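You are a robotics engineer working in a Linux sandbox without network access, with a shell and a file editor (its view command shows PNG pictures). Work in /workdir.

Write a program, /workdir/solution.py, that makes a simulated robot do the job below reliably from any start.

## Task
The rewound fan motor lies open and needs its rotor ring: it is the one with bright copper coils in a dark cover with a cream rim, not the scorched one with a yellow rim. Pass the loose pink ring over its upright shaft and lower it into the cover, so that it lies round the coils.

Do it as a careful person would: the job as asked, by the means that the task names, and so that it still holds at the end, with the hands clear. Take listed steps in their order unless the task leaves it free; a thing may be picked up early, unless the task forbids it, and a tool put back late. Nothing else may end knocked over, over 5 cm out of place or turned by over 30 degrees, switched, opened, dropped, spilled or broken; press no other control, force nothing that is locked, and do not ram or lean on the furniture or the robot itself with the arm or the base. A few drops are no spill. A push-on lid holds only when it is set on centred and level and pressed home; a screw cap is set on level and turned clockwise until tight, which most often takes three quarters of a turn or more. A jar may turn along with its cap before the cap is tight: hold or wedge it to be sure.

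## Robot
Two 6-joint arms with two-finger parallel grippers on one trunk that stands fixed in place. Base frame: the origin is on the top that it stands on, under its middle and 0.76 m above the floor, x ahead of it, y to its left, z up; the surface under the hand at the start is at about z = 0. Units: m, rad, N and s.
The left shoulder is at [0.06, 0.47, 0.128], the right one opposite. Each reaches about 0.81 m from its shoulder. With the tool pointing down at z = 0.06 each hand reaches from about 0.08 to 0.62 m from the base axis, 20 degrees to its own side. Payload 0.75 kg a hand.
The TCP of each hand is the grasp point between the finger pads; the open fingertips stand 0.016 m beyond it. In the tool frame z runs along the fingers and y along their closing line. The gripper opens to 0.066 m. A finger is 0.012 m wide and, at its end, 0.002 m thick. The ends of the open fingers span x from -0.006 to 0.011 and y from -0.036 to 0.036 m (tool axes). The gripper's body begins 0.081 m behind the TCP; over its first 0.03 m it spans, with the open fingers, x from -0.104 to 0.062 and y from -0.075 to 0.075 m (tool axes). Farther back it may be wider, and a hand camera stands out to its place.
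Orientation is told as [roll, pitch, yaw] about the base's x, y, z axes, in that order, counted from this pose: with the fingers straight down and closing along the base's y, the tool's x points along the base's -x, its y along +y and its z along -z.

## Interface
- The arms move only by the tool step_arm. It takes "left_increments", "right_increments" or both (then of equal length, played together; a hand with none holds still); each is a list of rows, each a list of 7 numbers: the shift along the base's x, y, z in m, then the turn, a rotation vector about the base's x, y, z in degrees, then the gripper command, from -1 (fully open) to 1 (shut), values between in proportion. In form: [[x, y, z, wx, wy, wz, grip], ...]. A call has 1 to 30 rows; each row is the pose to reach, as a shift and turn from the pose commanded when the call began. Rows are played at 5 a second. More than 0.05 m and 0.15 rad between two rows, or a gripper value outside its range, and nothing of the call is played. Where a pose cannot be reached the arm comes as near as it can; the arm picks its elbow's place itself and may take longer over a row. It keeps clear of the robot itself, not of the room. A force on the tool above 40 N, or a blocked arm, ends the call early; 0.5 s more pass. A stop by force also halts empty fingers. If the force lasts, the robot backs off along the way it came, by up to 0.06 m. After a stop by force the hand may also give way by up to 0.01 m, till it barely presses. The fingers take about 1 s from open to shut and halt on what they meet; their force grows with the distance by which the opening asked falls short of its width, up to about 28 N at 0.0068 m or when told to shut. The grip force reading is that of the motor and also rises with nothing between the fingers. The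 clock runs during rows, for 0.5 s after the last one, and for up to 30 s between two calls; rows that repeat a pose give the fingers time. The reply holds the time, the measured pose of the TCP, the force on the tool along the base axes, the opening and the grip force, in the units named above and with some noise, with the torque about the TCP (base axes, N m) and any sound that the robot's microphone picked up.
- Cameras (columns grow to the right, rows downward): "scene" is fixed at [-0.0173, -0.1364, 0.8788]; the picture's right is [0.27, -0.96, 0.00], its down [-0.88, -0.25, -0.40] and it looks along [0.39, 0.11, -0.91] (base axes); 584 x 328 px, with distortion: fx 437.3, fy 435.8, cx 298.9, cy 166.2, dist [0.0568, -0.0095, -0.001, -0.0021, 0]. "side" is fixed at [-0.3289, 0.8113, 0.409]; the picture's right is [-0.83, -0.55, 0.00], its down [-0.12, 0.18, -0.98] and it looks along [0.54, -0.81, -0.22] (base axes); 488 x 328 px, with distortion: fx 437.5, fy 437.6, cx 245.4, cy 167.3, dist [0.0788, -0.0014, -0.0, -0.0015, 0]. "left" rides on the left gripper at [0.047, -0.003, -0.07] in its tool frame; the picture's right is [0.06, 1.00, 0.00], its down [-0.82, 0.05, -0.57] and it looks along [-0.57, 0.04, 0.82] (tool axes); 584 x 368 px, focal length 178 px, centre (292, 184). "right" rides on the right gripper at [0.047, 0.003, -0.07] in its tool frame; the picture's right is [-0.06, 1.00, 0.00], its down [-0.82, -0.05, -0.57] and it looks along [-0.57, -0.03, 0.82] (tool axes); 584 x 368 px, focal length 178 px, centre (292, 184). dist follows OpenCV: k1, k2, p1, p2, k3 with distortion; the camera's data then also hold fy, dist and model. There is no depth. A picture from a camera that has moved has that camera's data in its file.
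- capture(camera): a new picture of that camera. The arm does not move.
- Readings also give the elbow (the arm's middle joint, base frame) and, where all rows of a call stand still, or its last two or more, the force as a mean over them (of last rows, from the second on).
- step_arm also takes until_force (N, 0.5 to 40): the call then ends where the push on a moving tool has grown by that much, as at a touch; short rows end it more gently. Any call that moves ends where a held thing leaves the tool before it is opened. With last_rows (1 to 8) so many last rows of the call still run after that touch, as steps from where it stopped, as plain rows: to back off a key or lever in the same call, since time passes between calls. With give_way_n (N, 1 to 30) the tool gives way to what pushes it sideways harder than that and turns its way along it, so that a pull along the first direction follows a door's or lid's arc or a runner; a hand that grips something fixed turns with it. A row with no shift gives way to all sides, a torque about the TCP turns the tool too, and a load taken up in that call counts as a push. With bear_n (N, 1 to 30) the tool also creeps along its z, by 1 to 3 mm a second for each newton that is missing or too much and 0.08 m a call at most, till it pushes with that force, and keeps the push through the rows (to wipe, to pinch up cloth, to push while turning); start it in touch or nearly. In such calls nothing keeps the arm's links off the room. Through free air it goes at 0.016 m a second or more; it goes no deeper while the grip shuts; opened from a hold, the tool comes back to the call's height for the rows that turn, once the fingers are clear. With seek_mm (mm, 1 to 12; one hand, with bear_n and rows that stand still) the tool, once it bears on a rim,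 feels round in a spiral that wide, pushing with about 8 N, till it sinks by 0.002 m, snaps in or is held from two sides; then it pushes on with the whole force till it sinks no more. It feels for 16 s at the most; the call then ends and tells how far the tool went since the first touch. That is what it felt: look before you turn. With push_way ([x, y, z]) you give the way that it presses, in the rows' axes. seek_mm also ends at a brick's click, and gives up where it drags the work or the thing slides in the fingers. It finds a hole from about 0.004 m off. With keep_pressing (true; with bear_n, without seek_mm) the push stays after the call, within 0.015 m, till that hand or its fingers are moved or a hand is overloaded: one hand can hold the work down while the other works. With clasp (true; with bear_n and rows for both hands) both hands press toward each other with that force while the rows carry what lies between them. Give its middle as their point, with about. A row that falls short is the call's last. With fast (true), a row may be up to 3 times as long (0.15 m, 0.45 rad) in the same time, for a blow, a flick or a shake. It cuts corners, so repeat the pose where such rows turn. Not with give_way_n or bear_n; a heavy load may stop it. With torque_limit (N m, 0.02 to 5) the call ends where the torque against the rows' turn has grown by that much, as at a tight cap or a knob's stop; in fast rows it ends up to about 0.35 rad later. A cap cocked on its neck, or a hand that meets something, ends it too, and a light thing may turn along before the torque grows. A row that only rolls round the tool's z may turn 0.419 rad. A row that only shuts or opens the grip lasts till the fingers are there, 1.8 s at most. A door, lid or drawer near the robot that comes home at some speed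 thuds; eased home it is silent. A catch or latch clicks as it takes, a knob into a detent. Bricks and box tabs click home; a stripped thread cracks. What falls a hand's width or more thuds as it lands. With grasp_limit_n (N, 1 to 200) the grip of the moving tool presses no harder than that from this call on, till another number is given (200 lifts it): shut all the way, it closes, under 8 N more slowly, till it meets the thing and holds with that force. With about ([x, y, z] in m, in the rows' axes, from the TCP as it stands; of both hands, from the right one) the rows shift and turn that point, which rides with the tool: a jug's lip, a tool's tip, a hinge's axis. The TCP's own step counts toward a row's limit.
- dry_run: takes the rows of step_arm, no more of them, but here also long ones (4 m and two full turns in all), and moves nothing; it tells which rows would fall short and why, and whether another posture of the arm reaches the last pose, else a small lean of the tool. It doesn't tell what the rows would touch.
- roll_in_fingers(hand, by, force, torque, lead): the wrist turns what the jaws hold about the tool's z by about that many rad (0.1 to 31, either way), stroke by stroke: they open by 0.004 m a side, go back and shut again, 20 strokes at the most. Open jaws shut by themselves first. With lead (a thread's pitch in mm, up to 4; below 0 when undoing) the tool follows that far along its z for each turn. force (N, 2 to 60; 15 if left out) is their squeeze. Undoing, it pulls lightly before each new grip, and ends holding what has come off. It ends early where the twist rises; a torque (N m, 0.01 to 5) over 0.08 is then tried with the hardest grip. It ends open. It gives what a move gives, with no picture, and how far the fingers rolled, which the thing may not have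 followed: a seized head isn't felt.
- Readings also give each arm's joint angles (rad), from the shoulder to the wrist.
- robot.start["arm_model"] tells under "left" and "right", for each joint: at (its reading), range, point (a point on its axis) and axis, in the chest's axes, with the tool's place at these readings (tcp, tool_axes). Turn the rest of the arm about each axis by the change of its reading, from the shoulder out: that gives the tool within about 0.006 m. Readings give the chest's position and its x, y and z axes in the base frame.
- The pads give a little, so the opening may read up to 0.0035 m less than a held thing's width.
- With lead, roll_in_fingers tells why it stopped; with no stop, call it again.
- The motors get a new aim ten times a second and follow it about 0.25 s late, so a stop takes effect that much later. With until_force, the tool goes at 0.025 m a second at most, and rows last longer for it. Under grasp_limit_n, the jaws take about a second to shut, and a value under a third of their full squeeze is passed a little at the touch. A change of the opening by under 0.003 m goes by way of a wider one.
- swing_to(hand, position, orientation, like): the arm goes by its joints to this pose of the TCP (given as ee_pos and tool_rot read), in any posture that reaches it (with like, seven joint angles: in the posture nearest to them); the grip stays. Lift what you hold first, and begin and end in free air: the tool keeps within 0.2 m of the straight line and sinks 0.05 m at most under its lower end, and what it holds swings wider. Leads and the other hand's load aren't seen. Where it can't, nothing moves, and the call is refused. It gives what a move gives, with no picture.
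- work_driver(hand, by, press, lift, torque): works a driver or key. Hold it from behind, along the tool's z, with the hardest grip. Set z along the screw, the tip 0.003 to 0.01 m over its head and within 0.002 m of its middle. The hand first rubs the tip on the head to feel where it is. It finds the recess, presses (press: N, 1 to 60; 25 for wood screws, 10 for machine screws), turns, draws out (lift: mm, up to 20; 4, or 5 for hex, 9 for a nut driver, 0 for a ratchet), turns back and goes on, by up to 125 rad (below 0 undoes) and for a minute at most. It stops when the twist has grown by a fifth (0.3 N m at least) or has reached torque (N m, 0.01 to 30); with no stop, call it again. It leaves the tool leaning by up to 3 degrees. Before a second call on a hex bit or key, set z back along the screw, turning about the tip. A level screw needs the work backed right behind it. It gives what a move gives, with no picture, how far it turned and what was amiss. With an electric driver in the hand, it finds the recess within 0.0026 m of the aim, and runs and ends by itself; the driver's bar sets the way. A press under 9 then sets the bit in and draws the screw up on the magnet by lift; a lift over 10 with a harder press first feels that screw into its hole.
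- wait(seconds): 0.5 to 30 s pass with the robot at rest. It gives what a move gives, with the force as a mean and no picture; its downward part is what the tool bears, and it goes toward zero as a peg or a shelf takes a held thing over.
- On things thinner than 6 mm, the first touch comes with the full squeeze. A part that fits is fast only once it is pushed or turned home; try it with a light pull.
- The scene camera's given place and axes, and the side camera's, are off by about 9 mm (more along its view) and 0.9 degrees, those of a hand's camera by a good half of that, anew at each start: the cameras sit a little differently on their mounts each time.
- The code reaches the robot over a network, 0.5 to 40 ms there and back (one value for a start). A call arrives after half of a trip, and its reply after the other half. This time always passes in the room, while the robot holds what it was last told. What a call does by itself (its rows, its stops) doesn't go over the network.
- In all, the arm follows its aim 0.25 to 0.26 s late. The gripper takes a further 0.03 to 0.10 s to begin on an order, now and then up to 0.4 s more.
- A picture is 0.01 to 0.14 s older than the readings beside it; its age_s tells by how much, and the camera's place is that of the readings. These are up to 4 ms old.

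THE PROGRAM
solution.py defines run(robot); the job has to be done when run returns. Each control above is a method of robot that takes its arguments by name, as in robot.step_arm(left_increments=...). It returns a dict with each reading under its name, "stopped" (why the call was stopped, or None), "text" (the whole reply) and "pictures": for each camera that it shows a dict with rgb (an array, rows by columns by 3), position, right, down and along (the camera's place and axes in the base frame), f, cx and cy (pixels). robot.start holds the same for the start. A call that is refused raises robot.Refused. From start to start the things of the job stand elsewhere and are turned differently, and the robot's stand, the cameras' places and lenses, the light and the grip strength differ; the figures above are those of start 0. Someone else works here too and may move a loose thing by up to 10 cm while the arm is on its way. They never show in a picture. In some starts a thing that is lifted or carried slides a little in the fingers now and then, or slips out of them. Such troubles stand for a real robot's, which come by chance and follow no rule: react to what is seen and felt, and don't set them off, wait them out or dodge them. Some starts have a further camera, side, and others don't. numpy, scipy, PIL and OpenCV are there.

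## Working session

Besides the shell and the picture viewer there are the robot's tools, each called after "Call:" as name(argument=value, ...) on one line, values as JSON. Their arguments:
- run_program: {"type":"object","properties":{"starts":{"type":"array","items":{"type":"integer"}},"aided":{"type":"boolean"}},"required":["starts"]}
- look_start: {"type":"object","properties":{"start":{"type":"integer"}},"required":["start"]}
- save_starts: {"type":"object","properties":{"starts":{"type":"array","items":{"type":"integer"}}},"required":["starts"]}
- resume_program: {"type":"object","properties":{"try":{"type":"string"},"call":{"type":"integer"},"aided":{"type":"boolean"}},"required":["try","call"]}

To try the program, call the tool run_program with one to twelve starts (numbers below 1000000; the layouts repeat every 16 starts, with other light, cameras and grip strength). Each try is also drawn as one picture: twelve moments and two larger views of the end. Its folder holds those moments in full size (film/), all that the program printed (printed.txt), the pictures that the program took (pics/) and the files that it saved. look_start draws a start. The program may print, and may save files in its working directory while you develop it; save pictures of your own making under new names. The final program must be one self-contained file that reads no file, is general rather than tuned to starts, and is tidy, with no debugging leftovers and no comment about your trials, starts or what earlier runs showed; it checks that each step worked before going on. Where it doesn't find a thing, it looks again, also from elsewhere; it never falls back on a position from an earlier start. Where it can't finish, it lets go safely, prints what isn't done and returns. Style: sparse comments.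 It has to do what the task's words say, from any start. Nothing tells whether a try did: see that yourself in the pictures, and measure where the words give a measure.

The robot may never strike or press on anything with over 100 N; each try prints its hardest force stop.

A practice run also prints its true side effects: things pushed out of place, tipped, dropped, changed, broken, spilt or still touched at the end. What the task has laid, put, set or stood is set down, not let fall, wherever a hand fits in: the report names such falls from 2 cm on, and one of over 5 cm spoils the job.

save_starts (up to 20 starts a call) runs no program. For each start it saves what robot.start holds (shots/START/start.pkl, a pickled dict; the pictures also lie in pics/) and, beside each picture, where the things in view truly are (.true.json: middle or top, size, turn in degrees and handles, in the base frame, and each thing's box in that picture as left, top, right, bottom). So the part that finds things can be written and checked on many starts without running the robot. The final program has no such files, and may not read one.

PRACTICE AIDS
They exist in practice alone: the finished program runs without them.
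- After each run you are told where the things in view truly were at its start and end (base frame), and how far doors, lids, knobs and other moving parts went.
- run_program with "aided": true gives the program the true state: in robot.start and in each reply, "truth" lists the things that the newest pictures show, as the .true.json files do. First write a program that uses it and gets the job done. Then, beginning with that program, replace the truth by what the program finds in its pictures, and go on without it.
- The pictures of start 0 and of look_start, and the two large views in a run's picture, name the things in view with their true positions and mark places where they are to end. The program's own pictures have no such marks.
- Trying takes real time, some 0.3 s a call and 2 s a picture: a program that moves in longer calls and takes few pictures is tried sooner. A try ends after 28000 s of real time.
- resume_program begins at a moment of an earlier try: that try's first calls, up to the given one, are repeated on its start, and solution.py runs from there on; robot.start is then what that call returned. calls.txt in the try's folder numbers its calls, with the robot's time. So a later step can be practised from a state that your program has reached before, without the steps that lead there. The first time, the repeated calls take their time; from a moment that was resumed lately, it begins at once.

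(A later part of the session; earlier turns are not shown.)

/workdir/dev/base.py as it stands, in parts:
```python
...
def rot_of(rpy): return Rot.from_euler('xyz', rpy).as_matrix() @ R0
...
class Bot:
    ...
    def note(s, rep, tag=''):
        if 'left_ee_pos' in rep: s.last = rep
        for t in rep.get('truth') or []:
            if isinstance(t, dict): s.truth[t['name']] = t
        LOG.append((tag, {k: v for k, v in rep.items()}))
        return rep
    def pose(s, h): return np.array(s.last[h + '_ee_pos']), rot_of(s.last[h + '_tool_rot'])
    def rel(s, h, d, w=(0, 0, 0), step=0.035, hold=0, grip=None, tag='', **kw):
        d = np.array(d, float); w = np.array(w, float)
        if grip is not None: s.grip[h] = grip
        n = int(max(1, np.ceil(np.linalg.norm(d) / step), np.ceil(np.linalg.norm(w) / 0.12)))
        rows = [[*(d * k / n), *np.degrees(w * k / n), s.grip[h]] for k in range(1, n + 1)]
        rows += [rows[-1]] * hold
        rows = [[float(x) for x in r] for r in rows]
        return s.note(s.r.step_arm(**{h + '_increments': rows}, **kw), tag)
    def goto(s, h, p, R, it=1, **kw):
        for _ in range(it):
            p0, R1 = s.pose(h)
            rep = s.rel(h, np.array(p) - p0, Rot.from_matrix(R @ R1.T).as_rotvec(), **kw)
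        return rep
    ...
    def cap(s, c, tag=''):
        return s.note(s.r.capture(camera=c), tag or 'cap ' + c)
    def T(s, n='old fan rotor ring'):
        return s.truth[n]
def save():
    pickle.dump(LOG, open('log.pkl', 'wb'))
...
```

Call:
run_program(starts=[0,1,2], aided=true)

```text
start 0: the program ran to its end; ended at 256 s after 129 calls; force stops 0; side effects: none; picture: runs/006_start0/film.png
truly, at the start (base frame, m): old fan rotor ring middle [0.351, -0.204, 0.012], turned 89.0 degrees; rewound fan bottom cover middle [0.34, 0.02, 0.018], turned 90.0 degrees; rewound fan stator middle [0.34, 0.02, 0.077], turned 90.0 degrees; plastic tub middle [0.35, -0.41, 0.043], turned 90.0 degrees; thin screwdriver middle [0.471, 0.076, 0.006], turned -143.0 degrees; hexagonal pot middle [0.493, 0.165, 0.02], turned 96.0 degrees; slot insulating paper middle [0.5, -0.212, 0.0]; grey fan top cover middle [0.308, 0.322, 0.073], turned 130.0 degrees; combination pliers handle middle [0.42, 0.257, 0.007], turned to 0.0 degrees (shut 0.0, open 32.0); leather wallet middle [0.528, -0.312, 0.014], turned 76.0 degrees; combination pliers middle [0.401, 0.264, 0.007], turned -144.0 degrees; grey fan stator middle [0.308, 0.322, 0.093], turned 130.0 degrees; grey fan bottom cover middle [0.308, 0.322, 0.034], turned 130.0 degrees; short screwdriver middle [0.474, 0.252, 0.01], turned -128.0 degrees; finned motor housing middle [0.592, -0.085, 0.067], turned 90.0 degrees; notebook middle [0.34, 0.359, 0.008], turned 50.0 degrees
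truly, at the end (base frame, m): old fan rotor ring middle [0.248, -0.182, 0.012], turned 78.0 degrees; rewound fan bottom cover middle [0.34, 0.02, 0.018], turned 90.0 degrees; plastic tub middle [0.35, -0.41, 0.043], turned 90.0 degrees; grey fan top cover middle [0.308, 0.322, 0.073], turned 130.0 degrees; grey fan stator middle [0.308, 0.322, 0.093], turned 130.0 degrees; slot insulating paper middle [0.5, -0.212, 0.0]; grey fan bottom cover middle [0.308, 0.322, 0.034], turned 130.0 degrees; leather wallet middle [0.528, -0.312, 0.014], turned 76.0 degrees; rewound fan stator middle [0.34, 0.02, 0.077], turned 90.0 degrees; notebook middle [0.34, 0.359, 0.008], turned 50.0 degrees; combination pliers middle [0.401, 0.264, 0.007], turned -144.0 degrees; combination pliers handle middle [0.42, 0.257, 0.007], turned to 0.0 degrees (shut 0.0, open 32.0); steel scale pan middle [0.41, 0.496, 0.056], turned 90.0 degrees; pin punch middle [0.46, 0.35, 0.004], turned -137.0 degrees; wire scale middle [0.344, 0.525, 0.017], turned 70.0 degrees; tare key middle [0.254, 0.558, 0.021], slid to -0.0 (shut 0.0, open 0.002)
truly, parts that move: combination pliers handle turns from 0 (shut) to 32 (open) degrees: 0 at the start, 0 to 0 on the way, 0 at the end; tare key slides from 0 (shut) to 2 (open) mm: -0 at the start, -0 to -0 on the way, -0 at the end
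lean 0 step 0.003 z0 0.016 depth 23.2
   shut dz -4 tilt 0 h 25 yaw 88.0 r [ 0.7 -1.5  0.1] o 0.0 21.1 Fz 5.0 Tx 0.01
   up dz -60 tilt 0 h 25 yaw 88.0 r [-0.4  0.3  0.1] o 0.0 21.9 Fz -9.5 Tx 0.1
   shake dz -72 tilt 0 h 25 yaw 88.0 r [ 0.7 -1.3  0. ] o 0.0 21.5 Fz 1.2 Tx -0.01
   down dz -45 tilt 0 h 25 yaw 88.0 r [ 0.9 -1.6  0.1] o 0.0 21.6 Fz 5.0 Tx -0.19
lean 0 step 0.007 z0 0.016 depth 22.8
   shut dz -5 tilt 0 h 25 yaw 88.0 r [ 0.9 -0.5  0.2] o 0.0107 28.3 Fz 6.9 Tx -0.4
   up dz -14 tilt 7 h 46 yaw 88.0 r [-1.3  1.9  0.4] o 0.011 27.8 Fz -15.5 Tx -0.15
   shake dz -16 tilt 7 h 46 yaw 87.0 r [0.1 0.2 0.3] o 0.0111 28.1 Fz -4.5 Tx -0.35
   down dz -16 tilt 6 h 46 yaw 87.0 r [ 0.3 -0.1  0.3] o 0.0111 28.0 Fz 1.1 Tx -0.61
lean 0 step 0.003 z0 0.016 depth 16.9
   shut dz -11 tilt 0 h 25 yaw 80.0 r [ 1.4 -1.9  0.1] o 0.0088 28.2 Fz 9.6 Tx -0.45
   up dz -19 tilt 6 h 42 yaw 80.0 r [-0.9  0.3 -0.2] o 0.0102 28.3 Fz -15.9 Tx -0.11
   shake dz -75 tilt 0 h 25 yaw 80.0 r [ 0.4 -0.8 -0.1] o 0.0001 20.3 Fz -0.3 Tx 0.08
   down dz -50 tilt 0 h 25 yaw 80.0 r [ 0.9 -1.2 -0.2] o 0.0001 19.9 Fz 6.2 Tx -0.23
lean 20 step 0.003 z0 0.0139 depth 22.8
   shut dz -4 tilt 0 h 25 yaw 77.0 r [ 1.3 18.8  0.6] o 0.0099 28.0 Fz 8.1 Tx -0.4
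   up dz -5 tilt 3 h 35 yaw 78.0 r [-0.7 20.6 -0.3] o 0.0099 27.9 Fz -15.8 Tx -0.12
   shake dz -11 tilt 3 h 36 yaw 80.0 r [ 0.5 19.  -0.2] o 0.0095 27.9 Fz -4.0 Tx -0.31
   down dz -10 tilt 3 h 35 yaw 80.0 r [ 0.7 18.5  0.1] o 0.0095 27.7 Fz 1.9 Tx -0.66
lean 20 step 0.007 z0 0.0139 depth 23.1
   shut dz -3 tilt 0 h 25 yaw 79.0 r [ 1.1 18.   0.5] o 0.0095 28.2 Fz 7.8 Tx -0.34
   up dz -4 tilt 2 h 35 yaw 79.0 r [-1.1 20.1 -0.4] o 0.0093 27.4 Fz -15.2 Tx -0.15
   shake dz -3 tilt 1 h 28 yaw 79.0 r [ 0.3 18.7 -0.1] o 0.0094 27.9 Fz -4.7 Tx -0.29
   down dz -4 tilt 0 h 26 yaw 79.0 r [ 0.5 18.3  0.1] o 0.0093 28.2 Fz 0.8 Tx -0.66
lean 20 step 0.003 z0 0.0139 depth 17.6
   shut dz -9 tilt 0 h 25 yaw 78.0 r [ 0.9 18.6  0.1] o 0.0095 27.6 Fz 6.5 Tx -0.22
   up dz -12 tilt 3 h 37 yaw 78.0 r [-1.4 20.7 -1.1] o 0.0096 27.6 Fz -16.0 Tx -0.13
   shake dz -11 tilt 2 h 31 yaw 77.0 r [-0.1 19.1 -0.9] o 0.0096 28.1 Fz -4.3 Tx -0.31
   down dz -10 tilt 2 h 31 yaw 78.0 r [ 0.1 18.6 -0.6] o 0.0096 27.5 Fz 1.2 Tx -0.67

start 1: the program ran to its end; ended at 268 s after 142 calls; force stops 0; side effects: none; picture: runs/006_start1/film.png
truly, at the start (base frame, m): old fan rotor ring middle [0.311, -0.136, 0.012], turned -7.0 degrees; rewound fan bottom cover middle [0.34, 0.07, 0.018], turned 90.0 degrees; rewound fan stator middle [0.34, 0.07, 0.077], turned 90.0 degrees; thin screwdriver middle [0.471, 0.126, 0.006], turned -143.0 degrees; hexagonal pot middle [0.493, 0.215, 0.02], turned 96.0 degrees; slot insulating paper middle [0.5, -0.162, 0.0]; grey fan top cover middle [0.308, 0.372, 0.073], turned 130.0 degrees; plastic tub middle [0.35, -0.36, 0.043], turned 90.0 degrees; combination pliers handle middle [0.42, 0.307, 0.007], turned to 0.0 degrees (shut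 0.0, open 32.0); grey fan stator middle [0.308, 0.372, 0.093], turned 130.0 degrees; combination pliers middle [0.401, 0.314, 0.007], turned -144.0 degrees; grey fan bottom cover middle [0.308, 0.372, 0.034], turned 130.0 degrees; leather wallet middle [0.528, -0.262, 0.014], turned 76.0 degrees; finned motor housing middle [0.592, -0.035, 0.067], turned 90.0 degrees; short screwdriver middle [0.474, 0.302, 0.01], turned -128.0 degrees; notebook middle [0.34, 0.409, 0.008], turned 50.0 degrees
truly, at the end (base frame, m): old fan rotor ring middle [0.344, -0.116, 0.012], turned -34.0 degrees; rewound fan bottom cover middle [0.34, 0.07, 0.018], turned 90.0 degrees; plastic tub middle [0.35, -0.36, 0.043], turned 90.0 degrees; slot insulating paper middle [0.5, -0.162, 0.0]; leather wallet middle [0.528, -0.262, 0.014], turned 76.0 degrees; grey fan top cover middle [0.308, 0.372, 0.073], turned 130.0 degrees; grey fan stator middle [0.308, 0.372, 0.093], turned 130.0 degrees; rewound fan stator middle [0.34, 0.07, 0.077], turned 90.0 degrees; grey fan bottom cover middle [0.308, 0.372, 0.034], turned 130.0 degrees; finned motor housing middle [0.592, -0.035, 0.067], turned 90.0 degrees; notebook middle [0.34, 0.409, 0.008], turned 50.0 degrees; combination pliers middle [0.401, 0.314, 0.007], turned -144.0 degrees; combination pliers handle middle [0.42, 0.307, 0.007], turned to 0.0 degrees (shut 0.0, open 32.0); burnt fan stator middle [0.61, -0.42, 0.077], turned 110.0 degrees; burnt fan bottom cover middle [0.61, -0.42, 0.018], turned 110.0 degrees; short screwdriver middle [0.474, 0.302, 0.01], turned -128.0 degrees
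truly, parts that move: combination pliers handle turns from 0 (shut) to 32 (open) degrees: 0 at the start, 0 to 0 on the way, 0 at the end
lean 0 step 0.003 z0 0.0159 depth 23.8
   shut dz -5 tilt 0 h 25 yaw -12.0 r [ 1.4 -1.5  0.5] o 0.009 21.0 Fz 7.8 Tx -0.41
   up dz -18 tilt 11 h 57 yaw -13.0 r [-0.9  1.   0. ] o 0.0106 21.5 Fz -14.6 Tx -0.14
   shake dz -17 tilt 9 h 57 yaw -13.0 r [ 0.6 -0.7  0. ] o 0.0109 21.4 Fz -4.6 Tx -0.32
   down dz -16 tilt 9 h 56 yaw -13.0 r [ 0.9 -1.   0. ] o 0.0109 20.6 Fz 1.4 Tx -0.65
lean 0 step 0.007 z0 0.0159 depth 23.8
   shut dz -3 tilt 0 h 25 yaw -15.0 r [ 1.6 -1.6  0. ] o 0.0094 21.2 Fz 5.4 Tx -0.21
   up dz -7 tilt 3 h 35 yaw -15.0 r [-1.   0.8  0.1] o 0.0097 21.5 Fz -14.4 Tx -0.17
   shake dz -7 tilt 2 h 32 yaw -15.0 r [ 0.5 -0.9  0. ] o 0.0097 21.2 Fz -3.8 Tx -0.45
   down dz -6 tilt 2 h 32 yaw -15.0 r [ 0.9 -1.3  0. ] o 0.0097 20.7 Fz 0.8 Tx -0.68
lean 0 step 0.003 z0 0.0159 depth 17.1
   shut dz -11 tilt 0 h 25 yaw -15.0 r [ 1.5 -1.8 -0.2] o 0.0097 20.7 Fz 8.6 Tx -0.38
   up dz -22 tilt 9 h 52 yaw -15.0 r [-1.2  0.6 -0.2] o 0.0107 21.2 Fz -15.1 Tx -0.14
   shake dz -38 tilt 19 h 87 yaw -13.0 r [ 0.3 -1.1 -0.1] o 0.0132 21.1 Fz -4.0 Tx -0.32
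   down dz -32 tilt 14 h 71 yaw -13.0 r [ 0.9 -1.5 -0.1] o 0.0116 21.1 Fz 2.3 Tx -0.47
lean 20 step 0.003 z0 0.0136 depth 23.2
   shut dz -2 tilt 0 h 25 yaw -17.0 r [ 1.1 18.5  0.5] o 0.0101 20.9 Fz 6.3 Tx -0.37
   up dz -11 tilt 7 h 46 yaw -19.0 r [-1.6 20.9 -0.6] o 0.0107 21.0 Fz -14.9 Tx -0.14
   shake dz -16 tilt 8 h 53 yaw -18.0 r [-0.1 19.  -0.2] o 0.0115 20.9 Fz -3.5 Tx -0.29
   down dz -14 tilt 8 h 53 yaw -18.0 r [ 0.1 18.6  0. ] o 0.0115 21.3 Fz 1.1 Tx -0.62
lean 20 step 0.007 z0 0.0136 depth 24.1
   shut dz -2 tilt 0 h 25 yaw -21.0 r [ 1.2 18.  -0.3] o 0.0111 20.5 Fz 8.3 Tx -0.35
   up dz -12 tilt 8 h 52 yaw -24.0 r [-1.3 20.4 -1. ] o 0.0121 21.2 Fz -14.4 Tx -0.11
   shake dz -11 tilt 7 h 50 yaw -24.0 r [ 0.5 18.6 -0.8] o 0.0122 20.6 Fz -3.9 Tx -0.28
   down dz -11 tilt 7 h 50 yaw -24.0 r [ 0.7 18.2 -0.6] o 0.0122 21.3 Fz 0.4 Tx -0.62
lean 20 step 0.003 z0 0.0136 depth 16.9
   shut dz -7 tilt 0 h 25 yaw -24.0 r [ 1.2 18.8  0.3] o 0.0109 20.6 Fz 6.8 Tx -0.35
   up dz -22 tilt 11 h 67 yaw -27.0 r [-1.  20.9 -0.6] o 0.0126 21.2 Fz -14.9 Tx -0.16
   shake dz -29 tilt 16 h 85 yaw -28.0 r [ 0.4 19.1 -0.6] o 0.0132 20.7 Fz -4.6 Tx -0.25
   down dz -31 tilt 13 h 73 yaw -30.0 r [ 0.9 18.5 -0.1] o 0.0121 20.9 Fz 1.7 Tx -0.46

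start 2: the program ran to its end; ended at 267 s after 134 calls; force stops 0; side effects: none; picture: runs/006_start2/film.png
truly, at the start (base frame, m): old fan rotor ring middle [0.296, -0.187, 0.012], turned 80.0 degrees; rewound fan bottom cover middle [0.29, 0.02, 0.018], turned 90.0 degrees; rewound fan stator middle [0.29, 0.02, 0.077], turned 90.0 degrees; slot insulating paper middle [0.45, -0.212, 0.0]; leather wallet middle [0.478, -0.312, 0.014], turned 76.0 degrees; hexagonal pot middle [0.443, 0.165, 0.02], turned 96.0 degrees; thin screwdriver middle [0.421, 0.076, 0.006], turned -143.0 degrees; plastic tub middle [0.3, -0.41, 0.043], turned 90.0 degrees; combination pliers handle middle [0.37, 0.257, 0.007], turned to 0.0 degrees (shut 0.0, open 32.0); finned motor housing middle [0.542, -0.085, 0.067], turned 90.0 degrees; combination pliers middle [0.351, 0.264, 0.007], turned -144.0 degrees; grey fan top cover middle [0.258, 0.322, 0.073], turned 130.0 degrees; grey fan stator middle [0.258, 0.322, 0.093], turned 130.0 degrees; short screwdriver middle [0.424, 0.252, 0.01], turned -128.0 degrees; grey fan bottom cover middle [0.258, 0.322, 0.034], turned 130.0 degrees; old fan top cover middle [0.603, 0.168, 0.057], turned 90.0 degrees
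truly, at the end (base frame, m): old fan rotor ring middle [0.301, -0.133, 0.032], turned 77.0 degrees; rewound fan bottom cover middle [0.292, 0.022, 0.018], turned 92.0 degrees; slot insulating paper middle [0.45, -0.212, 0.0]; plastic tub middle [0.3, -0.41, 0.043], turned 90.0 degrees; leather wallet middle [0.478, -0.312, 0.014], turned 76.0 degrees; grey fan top cover middle [0.258, 0.322, 0.073], turned 130.0 degrees; rewound fan stator middle [0.292, 0.022, 0.077], turned 92.0 degrees; grey fan stator middle [0.258, 0.322, 0.093], turned 130.0 degrees; grey fan bottom cover middle [0.258, 0.322, 0.034], turned 130.0 degrees; finned motor housing middle [0.542, -0.085, 0.067], turned 90.0 degrees; notebook middle [0.29, 0.359, 0.008], turned 50.0 degrees; combination pliers middle [0.351, 0.264, 0.007], turned -144.0 degrees; combination pliers handle middle [0.37, 0.257, 0.007], turned to 0.0 degrees (shut 0.0, open 32.0); steel scale pan middle [0.36, 0.496, 0.056], turned 90.0 degrees; pin punch middle [0.41, 0.35, 0.004], turned -137.0 degrees; short screwdriver middle [0.424, 0.252, 0.01], turned -128.0 degrees
truly, parts that move: combination pliers handle turns from 0 (shut) to 32 (open) degrees: 0 at the start, 0 to 0 on the way, 0 at the end
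lean 0 step 0.003 z0 0.0156 depth 23.5
   shut dz -4 tilt 0 h 25 yaw 78.0 r [ 1.2 -1.4  0.2] o 0.0094 29.2 Fz 5.7 Tx -0.05
   up dz -9 tilt 4 h 38 yaw 78.0 r [-0.6  0.7  0.4] o 0.0098 29.0 Fz -14.9 Tx -0.11
   shake dz -9 tilt 4 h 39 yaw 78.0 r [ 0.6 -0.9  0.4] o 0.0098 28.8 Fz -4.3 Tx -0.39
   down dz -8 tilt 4 h 39 yaw 78.0 r [ 0.8 -1.2  0.5] o 0.0098 29.3 Fz 0.7 Tx -0.74
lean 0 step 0.007 z0 0.0156 depth 23.5
   shut dz -3 tilt 0 h 25 yaw 78.0 r [ 0.  -0.7  0.2] o 0.009 29.1 Fz 8.3 Tx -0.65
   up dz -13 tilt 8 h 48 yaw 78.0 r [-1.4  1.3  0.2] o 0.0106 29.3 Fz -15.2 Tx -0.22
   shake dz -12 tilt 6 h 47 yaw 78.0 r [ 0.  -0.2  0.2] o 0.0106 28.8 Fz -4.6 Tx -0.35
   down dz -12 tilt 6 h 47 yaw 78.0 r [ 0.2 -0.5  0.2] o 0.0106 29.2 Fz 1.7 Tx -0.71
lean 0 step 0.003 z0 0.0156 depth 16.8
   shut dz -11 tilt 0 h 25 yaw 78.0 r [ 1.3 -1.2  0.2] o 0.0092 29.2 Fz 7.0 Tx -0.49
   up dz -15 tilt 3 h 36 yaw 78.0 r [-1.1  1.   0.3] o 0.0096 28.9 Fz -15.5 Tx -0.15
   shake dz -15 tilt 2 h 34 yaw 78.0 r [ 0.2 -0.6  0.3] o 0.0099 28.8 Fz -4.1 Tx -0.42
   down dz -14 tilt 2 h 34 yaw 78.0 r [ 0.5 -0.9  0.4] o 0.0099 29.5 Fz 1.8 Tx -0.71
lean 20 step 0.003 z0 0.0163 depth 22.8
   shut dz -4 tilt 0 h 25 yaw 75.0 r [ 0.9 18.6  0.4] o 0.0098 28.7 Fz 8.3 Tx -0.76
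   up dz -5 tilt 2 h 33 yaw 75.0 r [-0.8 20.6 -0.5] o 0.0096 29.0 Fz -14.8 Tx -0.15
   shake dz -4 tilt 1 h 29 yaw 75.0 r [ 0.4 18.9 -0.3] o 0.0096 28.3 Fz -4.5 Tx -0.31
   down dz -4 tilt 1 h 28 yaw 75.0 r [ 0.6 18.4  0. ] o 0.0096 29.0 Fz 0.0 Tx -0.73
lean 20 step 0.007 z0 0.0163 depth 22.6
   shut dz 13 tilt 14 h 71 yaw 76.0 r [ 1.1 18.9  1.1] o 0.0113 29.3 Fz 6.5 Tx 0.37
   up dz -6 tilt 5 h 43 yaw 76.0 r [-1.5 21.3 -0.7] o 0.0093 28.9 Fz -14.6 Tx -0.13
   shake dz -5 tilt 3 h 35 yaw 76.0 r [-0.2 19.6 -0.4] o 0.0093 29.1 Fz -5.1 Tx -0.31
   down dz -5 tilt 3 h 33 yaw 76.0 r [-0.1 19.2 -0.3] o 0.0093 28.2 Fz 1.7 Tx -0.73
lean 20 step 0.003 z0 0.0163 depth 16.7
   shut dz 7 tilt 15 h 76 yaw 76.0 r [ 1.8 18.4  1.4] o 0.0111 29.1 Fz 6.0 Tx 0.26
   up dz -12 tilt 1 h 29 yaw 77.0 r [-0.8 20.5 -0.5] o 0.0092 29.2 Fz -14.7 Tx -0.09
   shake dz -11 tilt 1 h 28 yaw 78.0 r [ 0.5 18.8  0. ] o 0.0092 29.3 Fz -4.5 Tx -0.35
   down dz -12 tilt 1 h 31 yaw 78.0 r [ 0.6 18.3  0.2] o 0.0092 28.8 Fz 1.2 Tx -0.7
```

```bash
cd /workdir; ls runs; for r in runs/006* runs/007* runs/008*; do echo $r; cat $r/printed.txt; done
```

```text
002_start0
003_start0
004_start0
005_start0
006_start0
006_start1
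006_start2
runs/006_start0
lean 0 step 0.003 z0 0.016 depth 23.2
   shut dz -4 tilt 0 h 25 yaw 88.0 r [ 0.7 -1.5  0.1] o 0.0 21.1 Fz 5.0 Tx 0.01
   up dz -60 tilt 0 h 25 yaw 88.0 r [-0.4  0.3  0.1] o 0.0 21.9 Fz -9.5 Tx 0.1
   shake dz -72 tilt 0 h 25 yaw 88.0 r [ 0.7 -1.3  0. ] o 0.0 21.5 Fz 1.2 Tx -0.01
   down dz -45 tilt 0 h 25 yaw 88.0 r [ 0.9 -1.6  0.1] o 0.0 21.6 Fz 5.0 Tx -0.19
lean 0 step 0.007 z0 0.016 depth 22.8
   shut dz -5 tilt 0 h 25 yaw 88.0 r [ 0.9 -0.5  0.2] o 0.0107 28.3 Fz 6.9 Tx -0.4
   up dz -14 tilt 7 h 46 yaw 88.0 r [-1.3  1.9  0.4] o 0.011 27.8 Fz -15.5 Tx -0.15
   shake dz -16 tilt 7 h 46 yaw 87.0 r [0.1 0.2 0.3] o 0.0111 28.1 Fz -4.5 Tx -0.35
   down dz -16 tilt 6 h 46 yaw 87.0 r [ 0.3 -0.1  0.3] o 0.0111 28.0 Fz 1.1 Tx -0.61
lean 0 step 0.003 z0 0.016 depth 16.9
   shut dz -11 tilt 0 h 25 yaw 80.0 r [ 1.4 -1.9  0.1] o 0.0088 28.2 Fz 9.6 Tx -0.45
   up dz -19 tilt 6 h 42 yaw 80.0 r [-0.9  0.3 -0.2] o 0.0102 28.3 Fz -15.9 Tx -0.11
   shake dz -75 tilt 0 h 25 yaw 80.0 r [ 0.4 -0.8 -0.1] o 0.0001 20.3 Fz -0.3 Tx 0.08
   down dz -50 tilt 0 h 25 yaw 80.0 r [ 0.9 -1.2 -0.2] o 0.0001 19.9 Fz 6.2 Tx -0.23
lean 20 step 0.003 z0 0.0139 depth 22.8
   shut dz -4 tilt 0 h 25 yaw 77.0 r [ 1.3 18.8  0.6] o 0.0099 28.0 Fz 8.1 Tx -0.4
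   up dz -5 tilt 3 h 35 yaw 78.0 r [-0.7 20.6 -0.3] o 0.0099 27.9 Fz -15.8 Tx -0.12
   shake dz -11 tilt 3 h 36 yaw 80.0 r [ 0.5 19.  -0.2] o 0.0095 27.9 Fz -4.0 Tx -0.31
   down dz -10 tilt 3 h 35 yaw 80.0 r [ 0.7 18.5  0.1] o 0.0095 27.7 Fz 1.9 Tx -0.66
lean 20 step 0.007 z0 0.0139 depth 23.1
   shut dz -3 tilt 0 h 25 yaw 79.0 r [ 1.1 18.   0.5] o 0.0095 28.2 Fz 7.8 Tx -0.34
   up dz -4 tilt 2 h 35 yaw 79.0 r [-1.1 20.1 -0.4] o 0.0093 27.4 Fz -15.2 Tx -0.15
   shake dz -3 tilt 1 h 28 yaw 79.0 r [ 0.3 18.7 -0.1] o 0.0094 27.9 Fz -4.7 Tx -0.29
   down dz -4 tilt 0 h 26 yaw 79.0 r [ 0.5 18.3  0.1] o 0.0093 28.2 Fz 0.8 Tx -0.66
lean 20 step 0.003 z0 0.0139 depth 17.6
   shut dz -9 tilt 0 h 25 yaw 78.0 r [ 0.9 18.6  0.1] o 0.0095 27.6 Fz 6.5 Tx -0.22
   up dz -12 tilt 3 h 37 yaw 78.0 r [-1.4 20.7 -1.1] o 0.0096 27.6 Fz -16.0 Tx -0.13
   shake dz -11 tilt 2 h 31 yaw 77.0 r [-0.1 19.1 -0.9] o 0.0096 28.1 Fz -4.3 Tx -0.31
   down dz -10 tilt 2 h 31 yaw 78.0 r [ 0.1 18.6 -0.6] o 0.0096 27.5 Fz 1.2 Tx -0.67
runs/006_start1
lean 0 step 0.003 z0 0.0159 depth 23.8
   shut dz -5 tilt 0 h 25 yaw -12.0 r [ 1.4 -1.5  0.5] o 0.009 21.0 Fz 7.8 Tx -0.41
   up dz -18 tilt 11 h 57 yaw -13.0 r [-0.9  1.   0. ] o 0.0106 21.5 Fz -14.6 Tx -0.14
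   shake dz -17 tilt 9 h 57 yaw -13.0 r [ 0.6 -0.7  0. ] o 0.0109 21.4 Fz -4.6 Tx -0.32
   down dz -16 tilt 9 h 56 yaw -13.0 r [ 0.9 -1.   0. ] o 0.0109 20.6 Fz 1.4 Tx -0.65
lean 0 step 0.007 z0 0.0159 depth 23.8
   shut dz -3 tilt 0 h 25 yaw -15.0 r [ 1.6 -1.6  0. ] o 0.0094 21.2 Fz 5.4 Tx -0.21
   up dz -7 tilt 3 h 35 yaw -15.0 r [-1.   0.8  0.1] o 0.0097 21.5 Fz -14.4 Tx -0.17
   shake dz -7 tilt 2 h 32 yaw -15.0 r [ 0.5 -0.9  0. ] o 0.0097 21.2 Fz -3.8 Tx -0.45
   down dz -6 tilt 2 h 32 yaw -15.0 r [ 0.9 -1.3  0. ] o 0.0097 20.7 Fz 0.8 Tx -0.68
lean 0 step 0.003 z0 0.0159 depth 17.1
   shut dz -11 tilt 0 h 25 yaw -15.0 r [ 1.5 -1.8 -0.2] o 0.0097 20.7 Fz 8.6 Tx -0.38
   up dz -22 tilt 9 h 52 yaw -15.0 r [-1.2  0.6 -0.2] o 0.0107 21.2 Fz -15.1 Tx -0.14
   shake dz -38 tilt 19 h 87 yaw -13.0 r [ 0.3 -1.1 -0.1] o 0.0132 21.1 Fz -4.0 Tx -0.32
   down dz -32 tilt 14 h 71 yaw -13.0 r [ 0.9 -1.5 -0.1] o 0.0116 21.1 Fz 2.3 Tx -0.47
lean 20 step 0.003 z0 0.0136 depth 23.2
   shut dz -2 tilt 0 h 25 yaw -17.0 r [ 1.1 18.5  0.5] o 0.0101 20.9 Fz 6.3 Tx -0.37
   up dz -11 tilt 7 h 46 yaw -19.0 r [-1.6 20.9 -0.6] o 0.0107 21.0 Fz -14.9 Tx -0.14
   shake dz -16 tilt 8 h 53 yaw -18.0 r [-0.1 19.  -0.2] o 0.0115 20.9 Fz -3.5 Tx -0.29
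   down dz -14 tilt 8 h 53 yaw -18.0 r [ 0.1 18.6  0. ] o 0.0115 21.3 Fz 1.1 Tx -0.62
lean 20 step 0.007 z0 0.0136 depth 24.1
   shut dz -2 tilt 0 h 25 yaw -21.0 r [ 1.2 18.  -0.3] o 0.0111 20.5 Fz 8.3 Tx -0.35
   up dz -12 tilt 8 h 52 yaw -24.0 r [-1.3 20.4 -1. ] o 0.0121 21.2 Fz -14.4 Tx -0.11
   shake dz -11 tilt 7 h 50 yaw -24.0 r [ 0.5 18.6 -0.8] o 0.0122 20.6 Fz -3.9 Tx -0.28
   down dz -11 tilt 7 h 50 yaw -24.0 r [ 0.7 18.2 -0.6] o 0.0122 21.3 Fz 0.4 Tx -0.62
lean 20 step 0.003 z0 0.0136 depth 16.9
   shut dz -7 tilt 0 h 25 yaw -24.0 r [ 1.2 18.8  0.3] o 0.0109 20.6 Fz 6.8 Tx -0.35
   up dz -22 tilt 11 h 67 yaw -27.0 r [-1.  20.9 -0.6] o 0.0126 21.2 Fz -14.9 Tx -0.16
   shake dz -29 tilt 16 h 85 yaw -28.0 r [ 0.4 19.1 -0.6] o 0.0132 20.7 Fz -4.6 Tx -0.25
   down dz -31 tilt 13 h 73 yaw -30.0 r [ 0.9 18.5 -0.1] o 0.0121 20.9 Fz 1.7 Tx -0.46
runs/006_start2
lean 0 step 0.003 z0 0.0156 depth 23.5
   shut dz -4 tilt 0 h 25 yaw 78.0 r [ 1.2 -1.4  0.2] o 0.0094 29.2 Fz 5.7 Tx -0.05
   up dz -9 tilt 4 h 38 yaw 78.0 r [-0.6  0.7  0.4] o 0.0098 29.0 Fz -14.9 Tx -0.11
   shake dz -9 tilt 4 h 39 yaw 78.0 r [ 0.6 -0.9  0.4] o 0.0098 28.8 Fz -4.3 Tx -0.39
   down dz -8 tilt 4 h 39 yaw 78.0 r [ 0.8 -1.2  0.5] o 0.0098 29.3 Fz 0.7 Tx -0.74
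lean 0 step 0.007 z0 0.0156 depth 23.5
   shut dz -3 tilt 0 h 25 yaw 78.0 r [ 0.  -0.7  0.2] o 0.009 29.1 Fz 8.3 Tx -0.65
   up dz -13 tilt 8 h 48 yaw 78.0 r [-1.4  1.3  0.2] o 0.0106 29.3 Fz -15.2 Tx -0.22
   shake dz -12 tilt 6 h 47 yaw 78.0 r [ 0.  -0.2  0.2] o 0.0106 28.8 Fz -4.6 Tx -0.35
   down dz -12 tilt 6 h 47 yaw 78.0 r [ 0.2 -0.5  0.2] o 0.0106 29.2 Fz 1.7 Tx -0.71
lean 0 step 0.003 z0 0.0156 depth 16.8
   shut dz -11 tilt 0 h 25 yaw 78.0 r [ 1.3 -1.2  0.2] o 0.0092 29.2 Fz 7.0 Tx -0.49
   up dz -15 tilt 3 h 36 yaw 78.0 r [-1.1  1.   0.3] o 0.0096 28.9 Fz -15.5 Tx -0.15
   shake dz -15 tilt 2 h 34 yaw 78.0 r [ 0.2 -0.6  0.3] o 0.0099 28.8 Fz -4.1 Tx -0.42
   down dz -14 tilt 2 h 34 yaw 78.0 r [ 0.5 -0.9  0.4] o 0.0099 29.5 Fz 1.8 Tx -0.71
lean 20 step 0.003 z0 0.0163 depth 22.8
   shut dz -4 tilt 0 h 25 yaw 75.0 r [ 0.9 18.6  0.4] o 0.0098 28.7 Fz 8.3 Tx -0.76
   up dz -5 tilt 2 h 33 yaw 75.0 r [-0.8 20.6 -0.5] o 0.0096 29.0 Fz -14.8 Tx -0.15
   shake dz -4 tilt 1 h 29 yaw 75.0 r [ 0.4 18.9 -0.3] o 0.0096 28.3 Fz -4.5 Tx -0.31
   down dz -4 tilt 1 h 28 yaw 75.0 r [ 0.6 18.4  0. ] o 0.0096 29.0 Fz 0.0 Tx -0.73
lean 20 step 0.007 z0 0.0163 depth 22.6
   shut dz 13 tilt 14 h 71 yaw 76.0 r [ 1.1 18.9  1.1] o 0.0113 29.3 Fz 6.5 Tx 0.37
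   up dz -6 tilt 5 h 43 yaw 76.0 r [-1.5 21.3 -0.7] o 0.0093 28.9 Fz -14.6 Tx -0.13
   shake dz -5 tilt 3 h 35 yaw 76.0 r [-0.2 19.6 -0.4] o 0.0093 29.1 Fz -5.1 Tx -0.31
   down dz -5 tilt 3 h 33 yaw 76.0 r [-0.1 19.2 -0.3] o 0.0093 28.2 Fz 1.7 Tx -0.73
lean 20 step 0.003 z0 0.0163 depth 16.7
   shut dz 7 tilt 15 h 76 yaw 76.0 r [ 1.8 18.4  1.4] o 0.0111 29.1 Fz 6.0 Tx 0.26
   up dz -12 tilt 1 h 29 yaw 77.0 r [-0.8 20.5 -0.5] o 0.0092 29.2 Fz -14.7 Tx -0.09
   shake dz -11 tilt 1 h 28 yaw 78.0 r [ 0.5 18.8  0. ] o 0.0092 29.3 Fz -4.5 Tx -0.35
   down dz -12 tilt 1 h 31 yaw 78.0 r [ 0.6 18.3  0.2] o 0.0092 28.8 Fz 1.2 Tx -0.7
runs/007*
runs/008*cat: 'runs/007*/printed.txt': No such file or directory
cat: 'runs/008*/printed.txt': No such file or directory
```

```bash
cd /workdir; cat > dev/e6.py <<'E'
def run(robot):
    b = Bot(robot); rng = np.random.default_rng(1)
    def slow(d, step):
        d = np.array(d, float); n = int(np.ceil(np.linalg.norm(d) / step / 30))
        for k in range(n): b.rel('right', d / n, step=step * 1.001)
    def rep(tag):
        b.cap('right', tag); t = b.T(); l = b.last
        return '%s dz%.0f t%d o%.1f' % (tag, 1000 * (t['centre'][2] - l['right_ee_pos'][2]), t['tilt'], 1000 * l['right_opening'])
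    try:
        b.goto('left', [0.25, 0.3, 0.28], rot_of([0, 0, 0]))
        home = np.array([0.27, -0.2, 0])
        for lean in (0, 15, 25, 35, 45):
            z0 = None
            for k in range(5):
                az = np.radians(rng.uniform(-125, -95))
                g = np.array(b.T()['centre']) + 0.075 * np.array([np.cos(az), np.sin(az), 0])
                R = rot_of([0, np.radians(lean), az - np.pi / 2])
                g = g - R[:, 2] * 0.004 * (lean > 0); g[2] = 0
                if lean == 0 and k == 0:
                    b.goto('right', g + [0, 0, 0.2], rot_of([0, 0, 1.3]))
                    b.goto('right', g + [0, 0, 0.2], R)
                b.goto('right', [g[0], g[1], 0.06], R, it=2, grip=0.0)
                b.cap('right', 'pre')
                g = np.array(b.T()['centre']) + 0.075 * np.array([np.cos(az), np.sin(az), 0]) - R[:, 2] * 0.004 * (lean > 0)
                b.goto('right', [g[0], g[1], 0.06], R)
                b.goto('right', [g[0], g[1], 0.026], R, it=2)
                for j in range(12):
                    b.rel('right', [0, 0, -0.0025])
                    if b.last['right_ft_force'][2] > 11: break
                z0 = b.pose('right')[0][2]
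                b.rel('right', [0, 0, 0.003])
                b.rel('right', [0, 0, 0], grip=1, hold=3); s = [f'lean {lean} z0 {z0*1000:.1f}', rep('shut'), 'f%.0f' % b.last['right_finger_force']]
                slow([0, 0, 0.07], 0.005); s.append(rep('up'))
                d = home - b.T()['centre']; d[2] = 0
                slow([-0.03, 0.0, 0], 0.005); slow(d + [0.03, 0, 0], 0.005); b.note(robot.wait(seconds=15)); s.append(rep('mv'))
                print(' | '.join(s))
                if b.last['right_opening'] > 0.004: slow([0, 0, -0.066], 0.005)
                b.rel('right', [0, 0, 0], grip=0, hold=2); b.rel('right', [0, 0, 0.045]); b.cap('right', 'post')
    finally:
        save()
E
cat dev/base.py dev/e6.py > solution.py
```

```text
(no output)
```

Call:
run_program(starts=[1], aided=true)

```text
start 1: the program ran to its end; ended at 954 s after 607 calls; force stops 0; side effects: none; picture: runs/007_start1/film.png
truly, at the start (base frame, m): old fan rotor ring middle [0.311, -0.136, 0.012], turned -7.0 degrees; rewound fan bottom cover middle [0.34, 0.07, 0.018], turned 90.0 degrees; rewound fan stator middle [0.34, 0.07, 0.077], turned 90.0 degrees; thin screwdriver middle [0.471, 0.126, 0.006], turned -143.0 degrees; hexagonal pot middle [0.493, 0.215, 0.02], turned 96.0 degrees; slot insulating paper middle [0.5, -0.162, 0.0]; grey fan top cover middle [0.308, 0.372, 0.073], turned 130.0 degrees; plastic tub middle [0.35, -0.36, 0.043], turned 90.0 degrees; combination pliers handle middle [0.42, 0.307, 0.007], turned to 0.0 degrees (shut 0.0, open 32.0); grey fan stator middle [0.308, 0.372, 0.093], turned 130.0 degrees; combination pliers middle [0.401, 0.314, 0.007], turned -144.0 degrees; grey fan bottom cover middle [0.308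, 0.372, 0.034], turned 130.0 degrees; leather wallet middle [0.528, -0.262, 0.014], turned 76.0 degrees; finned motor housing middle [0.592, -0.035, 0.067], turned 90.0 degrees; short screwdriver middle [0.474, 0.302, 0.01], turned -128.0 degrees; notebook middle [0.34, 0.409, 0.008], turned 50.0 degrees
truly, at the end (base frame, m): old fan rotor ring middle [0.278, -0.191, 0.012], turned -171.0 degrees; rewound fan bottom cover middle [0.34, 0.07, 0.018], turned 90.0 degrees; plastic tub middle [0.35, -0.36, 0.043], turned 90.0 degrees; grey fan top cover middle [0.308, 0.372, 0.073], turned 130.0 degrees; grey fan stator middle [0.308, 0.372, 0.093], turned 130.0 degrees; slot insulating paper middle [0.5, -0.162, 0.0]; leather wallet middle [0.528, -0.262, 0.014], turned 76.0 degrees; grey fan bottom cover middle [0.308, 0.372, 0.034], turned 130.0 degrees; notebook middle [0.34, 0.409, 0.008], turned 50.0 degrees; combination pliers middle [0.401, 0.314, 0.007], turned -144.0 degrees; combination pliers handle middle [0.42, 0.307, 0.007], turned to 0.0 degrees (shut 0.0, open 32.0); rewound fan stator middle [0.34, 0.07, 0.077], turned 90.0 degrees; short screwdriver middle [0.474, 0.302, 0.01], turned -128.0 degrees; pin punch middle [0.46, 0.4, 0.004], turned -137.0 degrees; parts tray middle [0.43, -0.6, 0.013], turned 90.0 degrees; hexagonal pot middle [0.493, 0.215, 0.02], turned 96.0 degrees
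truly, parts that move: combination pliers handle turns from 0 (shut) to 32 (open) degrees: 0 at the start, 0 to 0 on the way, 0 at the end
lean 0 z0 15.9 | shut dz-4 t0 o9.6 | f21 | up dz-22 t13 o10.8 | mv dz-27 t15 o11.3
lean 0 z0 16.1 | shut dz-4 t0 o9.6 | f21 | up dz-13 t7 o9.9 | mv dz-12 t6 o9.9
lean 0 z0 15.9 | shut dz-4 t0 o9.4 | f21 | up dz-19 t12 o10.4 | mv dz-24 t13 o11.0
lean 0 z0 15.9 | shut dz-4 t0 o9.6 | f22 | up dz-61 t0 o0.3 | mv dz-64 t0 o0.3
lean 0 z0 16.1 | shut dz-4 t0 o11.3 | f21 | up dz-16 t9 o11.2 | mv dz-14 t8 o11.3
lean 15 z0 15.8 | shut dz-4 t0 o9.2 | f21 | up dz-18 t10 o10.3 | mv dz-16 t9 o10.6
lean 15 z0 16.5 | shut dz-4 t0 o9.2 | f22 | up dz-16 t8 o10.6 | mv dz-14 t7 o10.6
lean 15 z0 15.9 | shut dz-4 t0 o9.9 | f21 | up dz-12 t7 o10.2 | mv dz-11 t5 o10.2
lean 15 z0 16.0 | shut dz-4 t0 o11.7 | f22 | up dz-21 t13 o12.0 | mv dz-19 t11 o12.1
lean 15 z0 15.6 | shut dz-3 t0 o9.5 | f21 | up dz-18 t11 o10.7 | mv dz-16 t10 o10.8
lean 25 z0 14.8 | shut dz-3 t0 o12.2 | f20 | up dz-22 t14 o12.2 | mv dz-69 t0 o0.1
lean 25 z0 14.7 | shut dz-3 t0 o9.5 | f21 | up dz-20 t13 o11.3 | mv dz-67 t0 o0.1
lean 25 z0 14.2 | shut dz-3 t0 o10.1 | f22 | up dz-19 t13 o10.8 | mv dz-17 t11 o10.8
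lean 25 z0 14.7 | shut dz-3 t0 o9.4 | f21 | up dz-21 t13 o10.9 | mv dz-19 t12 o10.9
lean 25 z0 14.4 | shut dz-3 t0 o10.6 | f21 | up dz-15 t9 o10.9 | mv dz-13 t7 o10.9
lean 35 z0 12.5 | shut dz-0 t0 o12.2 | f21 | up dz-20 t15 o13.1 | mv dz-18 t14 o13.2
lean 35 z0 12.1 | shut dz-0 t0 o12.0 | f21 | up dz-22 t17 o13.0 | mv dz-20 t15 o13.0
lean 35 z0 12.5 | shut dz-1 t0 o10.1 | f20 | up dz-61 t0 o0.2 | mv dz-63 t0 o0.2
lean 35 z0 12.3 | shut dz-0 t0 o10.0 | f21 | up dz-21 t16 o11.6 | mv dz-23 t18 o11.9
lean 35 z0 12.3 | shut dz-0 t0 o12.2 | f20 | up dz-19 t13 o13.3 | mv dz-17 t12 o13.3
lean 45 z0 10.1 | shut dz2 t0 o14.5 | f21 | up dz-19 t16 o12.9 | mv dz-17 t15 o13.0
lean 45 z0 10.0 | shut dz2 t0 o13.0 | f21 | up dz-21 t21 o13.5 | mv dz-20 t20 o13.5
lean 45 z0 10.0 | shut dz2 t0 o13.4 | f21 | up dz-16 t14 o12.1 | mv dz-16 t13 o12.1
lean 45 z0 9.6 | shut dz2 t0 o13.9 | f21 | up dz-59 t0 o0.1 | mv dz-60 t0 o0.1
lean 45 z0 9.8 | shut dz2 t0 o13.2 | f21 | up dz-14 t12 o11.3 | mv dz-13 t11 o11.4
```

```bash
cd /workdir; cat > dev/e7.py <<'E'
def run(robot):
    b = Bot(robot); rng = np.random.default_rng(1)
    def slow(d, step):
        d = np.array(d, float); n = int(np.ceil(np.linalg.norm(d) / step / 30))
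        for k in range(n): b.rel('right', d / n, step=step * 1.001)
    def pivot(axis, deg, about, lift=0):
        n = 30
        rows = [[0, 0, lift * k / n, *(np.array(axis) * deg * k / n), 1] for k in range(1, n + 1)]
        b.note(robot.step_arm(right_increments=[[float(x) for x in r] for r in rows], about=[float(x) for x in about]))
    def rep(tag):
        b.cap('right', tag); t = b.T(); l = b.last
        tool = np.degrees(np.arcsin(abs(b.pose('right')[1][2, 1])))
        return '%s z%.0f sag%.0f o%.1f' % (tag, 1000 * t['centre'][2], t['tilt'] - tool, 1000 * l['right_opening'])
    try:
        b.goto('left', [0.25, 0.3, 0.28], rot_of([0, 0, 0]))
        home = np.array([0.27, -0.2, 0])
        for tilt in (55, 55, 55, 55, 40, 40, 40, 40):
                az = np.radians(rng.uniform(-100, -80)); e = np.array([np.cos(az), np.sin(az), 0]); ax = np.cross(e, [0, 0, 1])
                b.cap('right', 'pre')
                g = np.array(b.T()['centre']) + 0.075 * e
                R = rot_of([0, 0, az + np.pi / 2])
                b.goto('right', [g[0], g[1], 0.06], R, it=2, grip=0.0)
                b.cap('right', 'pre')
                g = np.array(b.T()['centre']) + 0.075 * e
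                b.goto('right', [g[0], g[1], 0.06], R)
                b.goto('right', [g[0], g[1], 0.026], R, it=2)
                for j in range(12):
                    b.rel('right', [0, 0, -0.0025])
                    if b.last['right_ft_force'][2] > 11: break
                b.rel('right', [0, 0, 0.006])
                b.rel('right', [0, 0, 0], grip=1, hold=3); s = [f'tilt {tilt}', rep('shut')]
                ab = -0.156 * e - [0, 0, 0.016]
                pivot(ax, tilt / 2, ab, 0.008); ab2 = Rot.from_rotvec(ax * np.radians(tilt / 2)).apply(ab)
                pivot(ax, tilt / 2, ab2, 0.008); s.append(rep('piv'))
                slow([0, 0, 0.05], 0.005); s.append(rep('up'))
                slow([-0.05, 0.0, 0], 0.01); slow([0.05, 0, 0], 0.01); slow([0, 0, 0.03], 0.015); slow([0, 0, -0.03], 0.015); s.append(rep('mv'))
                ab3 = Rot.from_rotvec(ax * np.radians(tilt)).apply(ab)
                if b.last['right_opening'] > 0.004:
                    pivot(ax, -tilt / 2, ab3, -0.005); s.append(rep('half')); pivot(ax, -tilt / 2, ab2, -0.005); s.append(rep('level'))
                    d = home - b.T()['centre']; d[2] = 0
                    slow(d, 0.005); s.append(rep('mv'))
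                print(' | '.join(s))
                if b.last['right_opening'] > 0.004: slow([0, 0, -0.052], 0.005)
                b.rel('right', [0, 0, 0], grip=0, hold=2); b.rel('right', [0, 0, 0.045])
    finally:
        save()
E
cat dev/base.py dev/e7.py > solution.py
```

```text
(no output)
```

Call:
run_program(starts=[1], aided=true)

```text
start 1: the program ran to its end; ended at 348 s after 247 calls; force stops 1, the hardest at 53 N; side effects: none; picture: runs/008_start1/film.png
truly, at the start (base frame, m): old fan rotor ring middle [0.311, -0.136, 0.012], turned -7.0 degrees; rewound fan bottom cover middle [0.34, 0.07, 0.018], turned 90.0 degrees; rewound fan stator middle [0.34, 0.07, 0.077], turned 90.0 degrees; thin screwdriver middle [0.471, 0.126, 0.006], turned -143.0 degrees; hexagonal pot middle [0.493, 0.215, 0.02], turned 96.0 degrees; slot insulating paper middle [0.5, -0.162, 0.0]; grey fan top cover middle [0.308, 0.372, 0.073], turned 130.0 degrees; plastic tub middle [0.35, -0.36, 0.043], turned 90.0 degrees; combination pliers handle middle [0.42, 0.307, 0.007], turned to 0.0 degrees (shut 0.0, open 32.0); grey fan stator middle [0.308, 0.372, 0.093], turned 130.0 degrees; combination pliers middle [0.401, 0.314, 0.007], turned -144.0 degrees; grey fan bottom cover middle [0.308, 0.372, 0.034], turned 130.0 degrees; leather wallet middle [0.528, -0.262, 0.014], turned 76.0 degrees; finned motor housing middle [0.592, -0.035, 0.067], turned 90.0 degrees; short screwdriver middle [0.474, 0.302, 0.01], turned -128.0 degrees; notebook middle [0.34, 0.409, 0.008], turned 50.0 degrees
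truly, at the end (base frame, m): old fan rotor ring middle [0.273, -0.197, 0.012], turned 9.0 degrees; rewound fan bottom cover middle [0.34, 0.07, 0.018], turned 90.0 degrees; plastic tub middle [0.359, -0.375, 0.043], turned 90.0 degrees; grey fan top cover middle [0.308, 0.372, 0.073], turned 130.0 degrees; grey fan stator middle [0.308, 0.372, 0.093], turned 130.0 degrees; grey fan bottom cover middle [0.308, 0.372, 0.034], turned 130.0 degrees; slot insulating paper middle [0.5, -0.162, 0.0]; leather wallet middle [0.528, -0.262, 0.014], turned 76.0 degrees; notebook middle [0.34, 0.409, 0.008], turned 50.0 degrees; combination pliers middle [0.401, 0.314, 0.007], turned -144.0 degrees; combination pliers handle middle [0.42, 0.307, 0.007], turned to 0.0 degrees (shut 0.0, open 32.0); rewound fan stator middle [0.34, 0.07, 0.077], turned 90.0 degrees; short screwdriver middle [0.474, 0.302, 0.01], turned -128.0 degrees; pin punch middle [0.46, 0.4, 0.004], turned -137.0 degrees; parts tray middle [0.43, -0.6, 0.013], turned 90.0 degrees; hexagonal pot middle [0.493, 0.215, 0.02], turned 96.0 degrees
truly, parts that move: combination pliers handle turns from 0 (shut) to 32 (open) degrees: 0 at the start, 0 to 0 on the way, 0 at the end
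tilt 55 | shut z12 sag-0 o9.7 | piv z85 sag4 o9.8 | up z106 sag5 o9.8 | mv z94 sag5 o9.8 | half z52 sag3 o9.5 | level z15 sag1 o9.4 | mv z15 sag1 o9.4
tilt 55 | shut z12 sag-1 o9.8 | piv z12 sag-48 o0.0 | up z12 sag-50 o0.0 | mv z12 sag-48 o0.0
tilt 55 | shut z12 sag-0 o10.6 | piv z12 sag-33 o0.0 | up z12 sag-34 o0.0 | mv z12 sag-32 o0.0
tilt 55 | shut z12 sag-0 o9.3 | piv z82 sag7 o10.3 | up z118 sag7 o10.3 | mv z120 sag7 o10.3 | half z73 sag10 o10.2 | level z31 sag10 o10.3 | mv z35 sag9 o10.3
tilt 40 | shut z12 sag-0 o10.9 | piv z75 sag3 o10.6 | up z111 sag2 o10.6 | mv z127 sag2 o10.6 | half z78 sag6 o11.0 | level z42 sag8 o11.1 | mv z42 sag8 o11.1
tilt 40 | shut z12 sag-0 o9.0 | piv z74 sag2 o9.1 | up z110 sag3 o9.1 | mv z128 sag3 o9.1 | half z88 sag3 o9.1 | level z49 sag7 o10.4 | mv z49 sag7 o10.4
tilt 40 | shut z12 sag-0 o10.8 | piv z12 sag-31 o0.2 | up z12 sag-32 o0.2 | mv z12 sag-30 o0.2
tilt 40 | shut z12 sag-1 o10.4 | piv z71 sag5 o10.8 | up z107 sag5 o10.8 | mv z125 sag6 o10.8 | half z84 sag6 o10.8 | level z43 sag11 o10.9 | mv z47 sag11 o10.9
```

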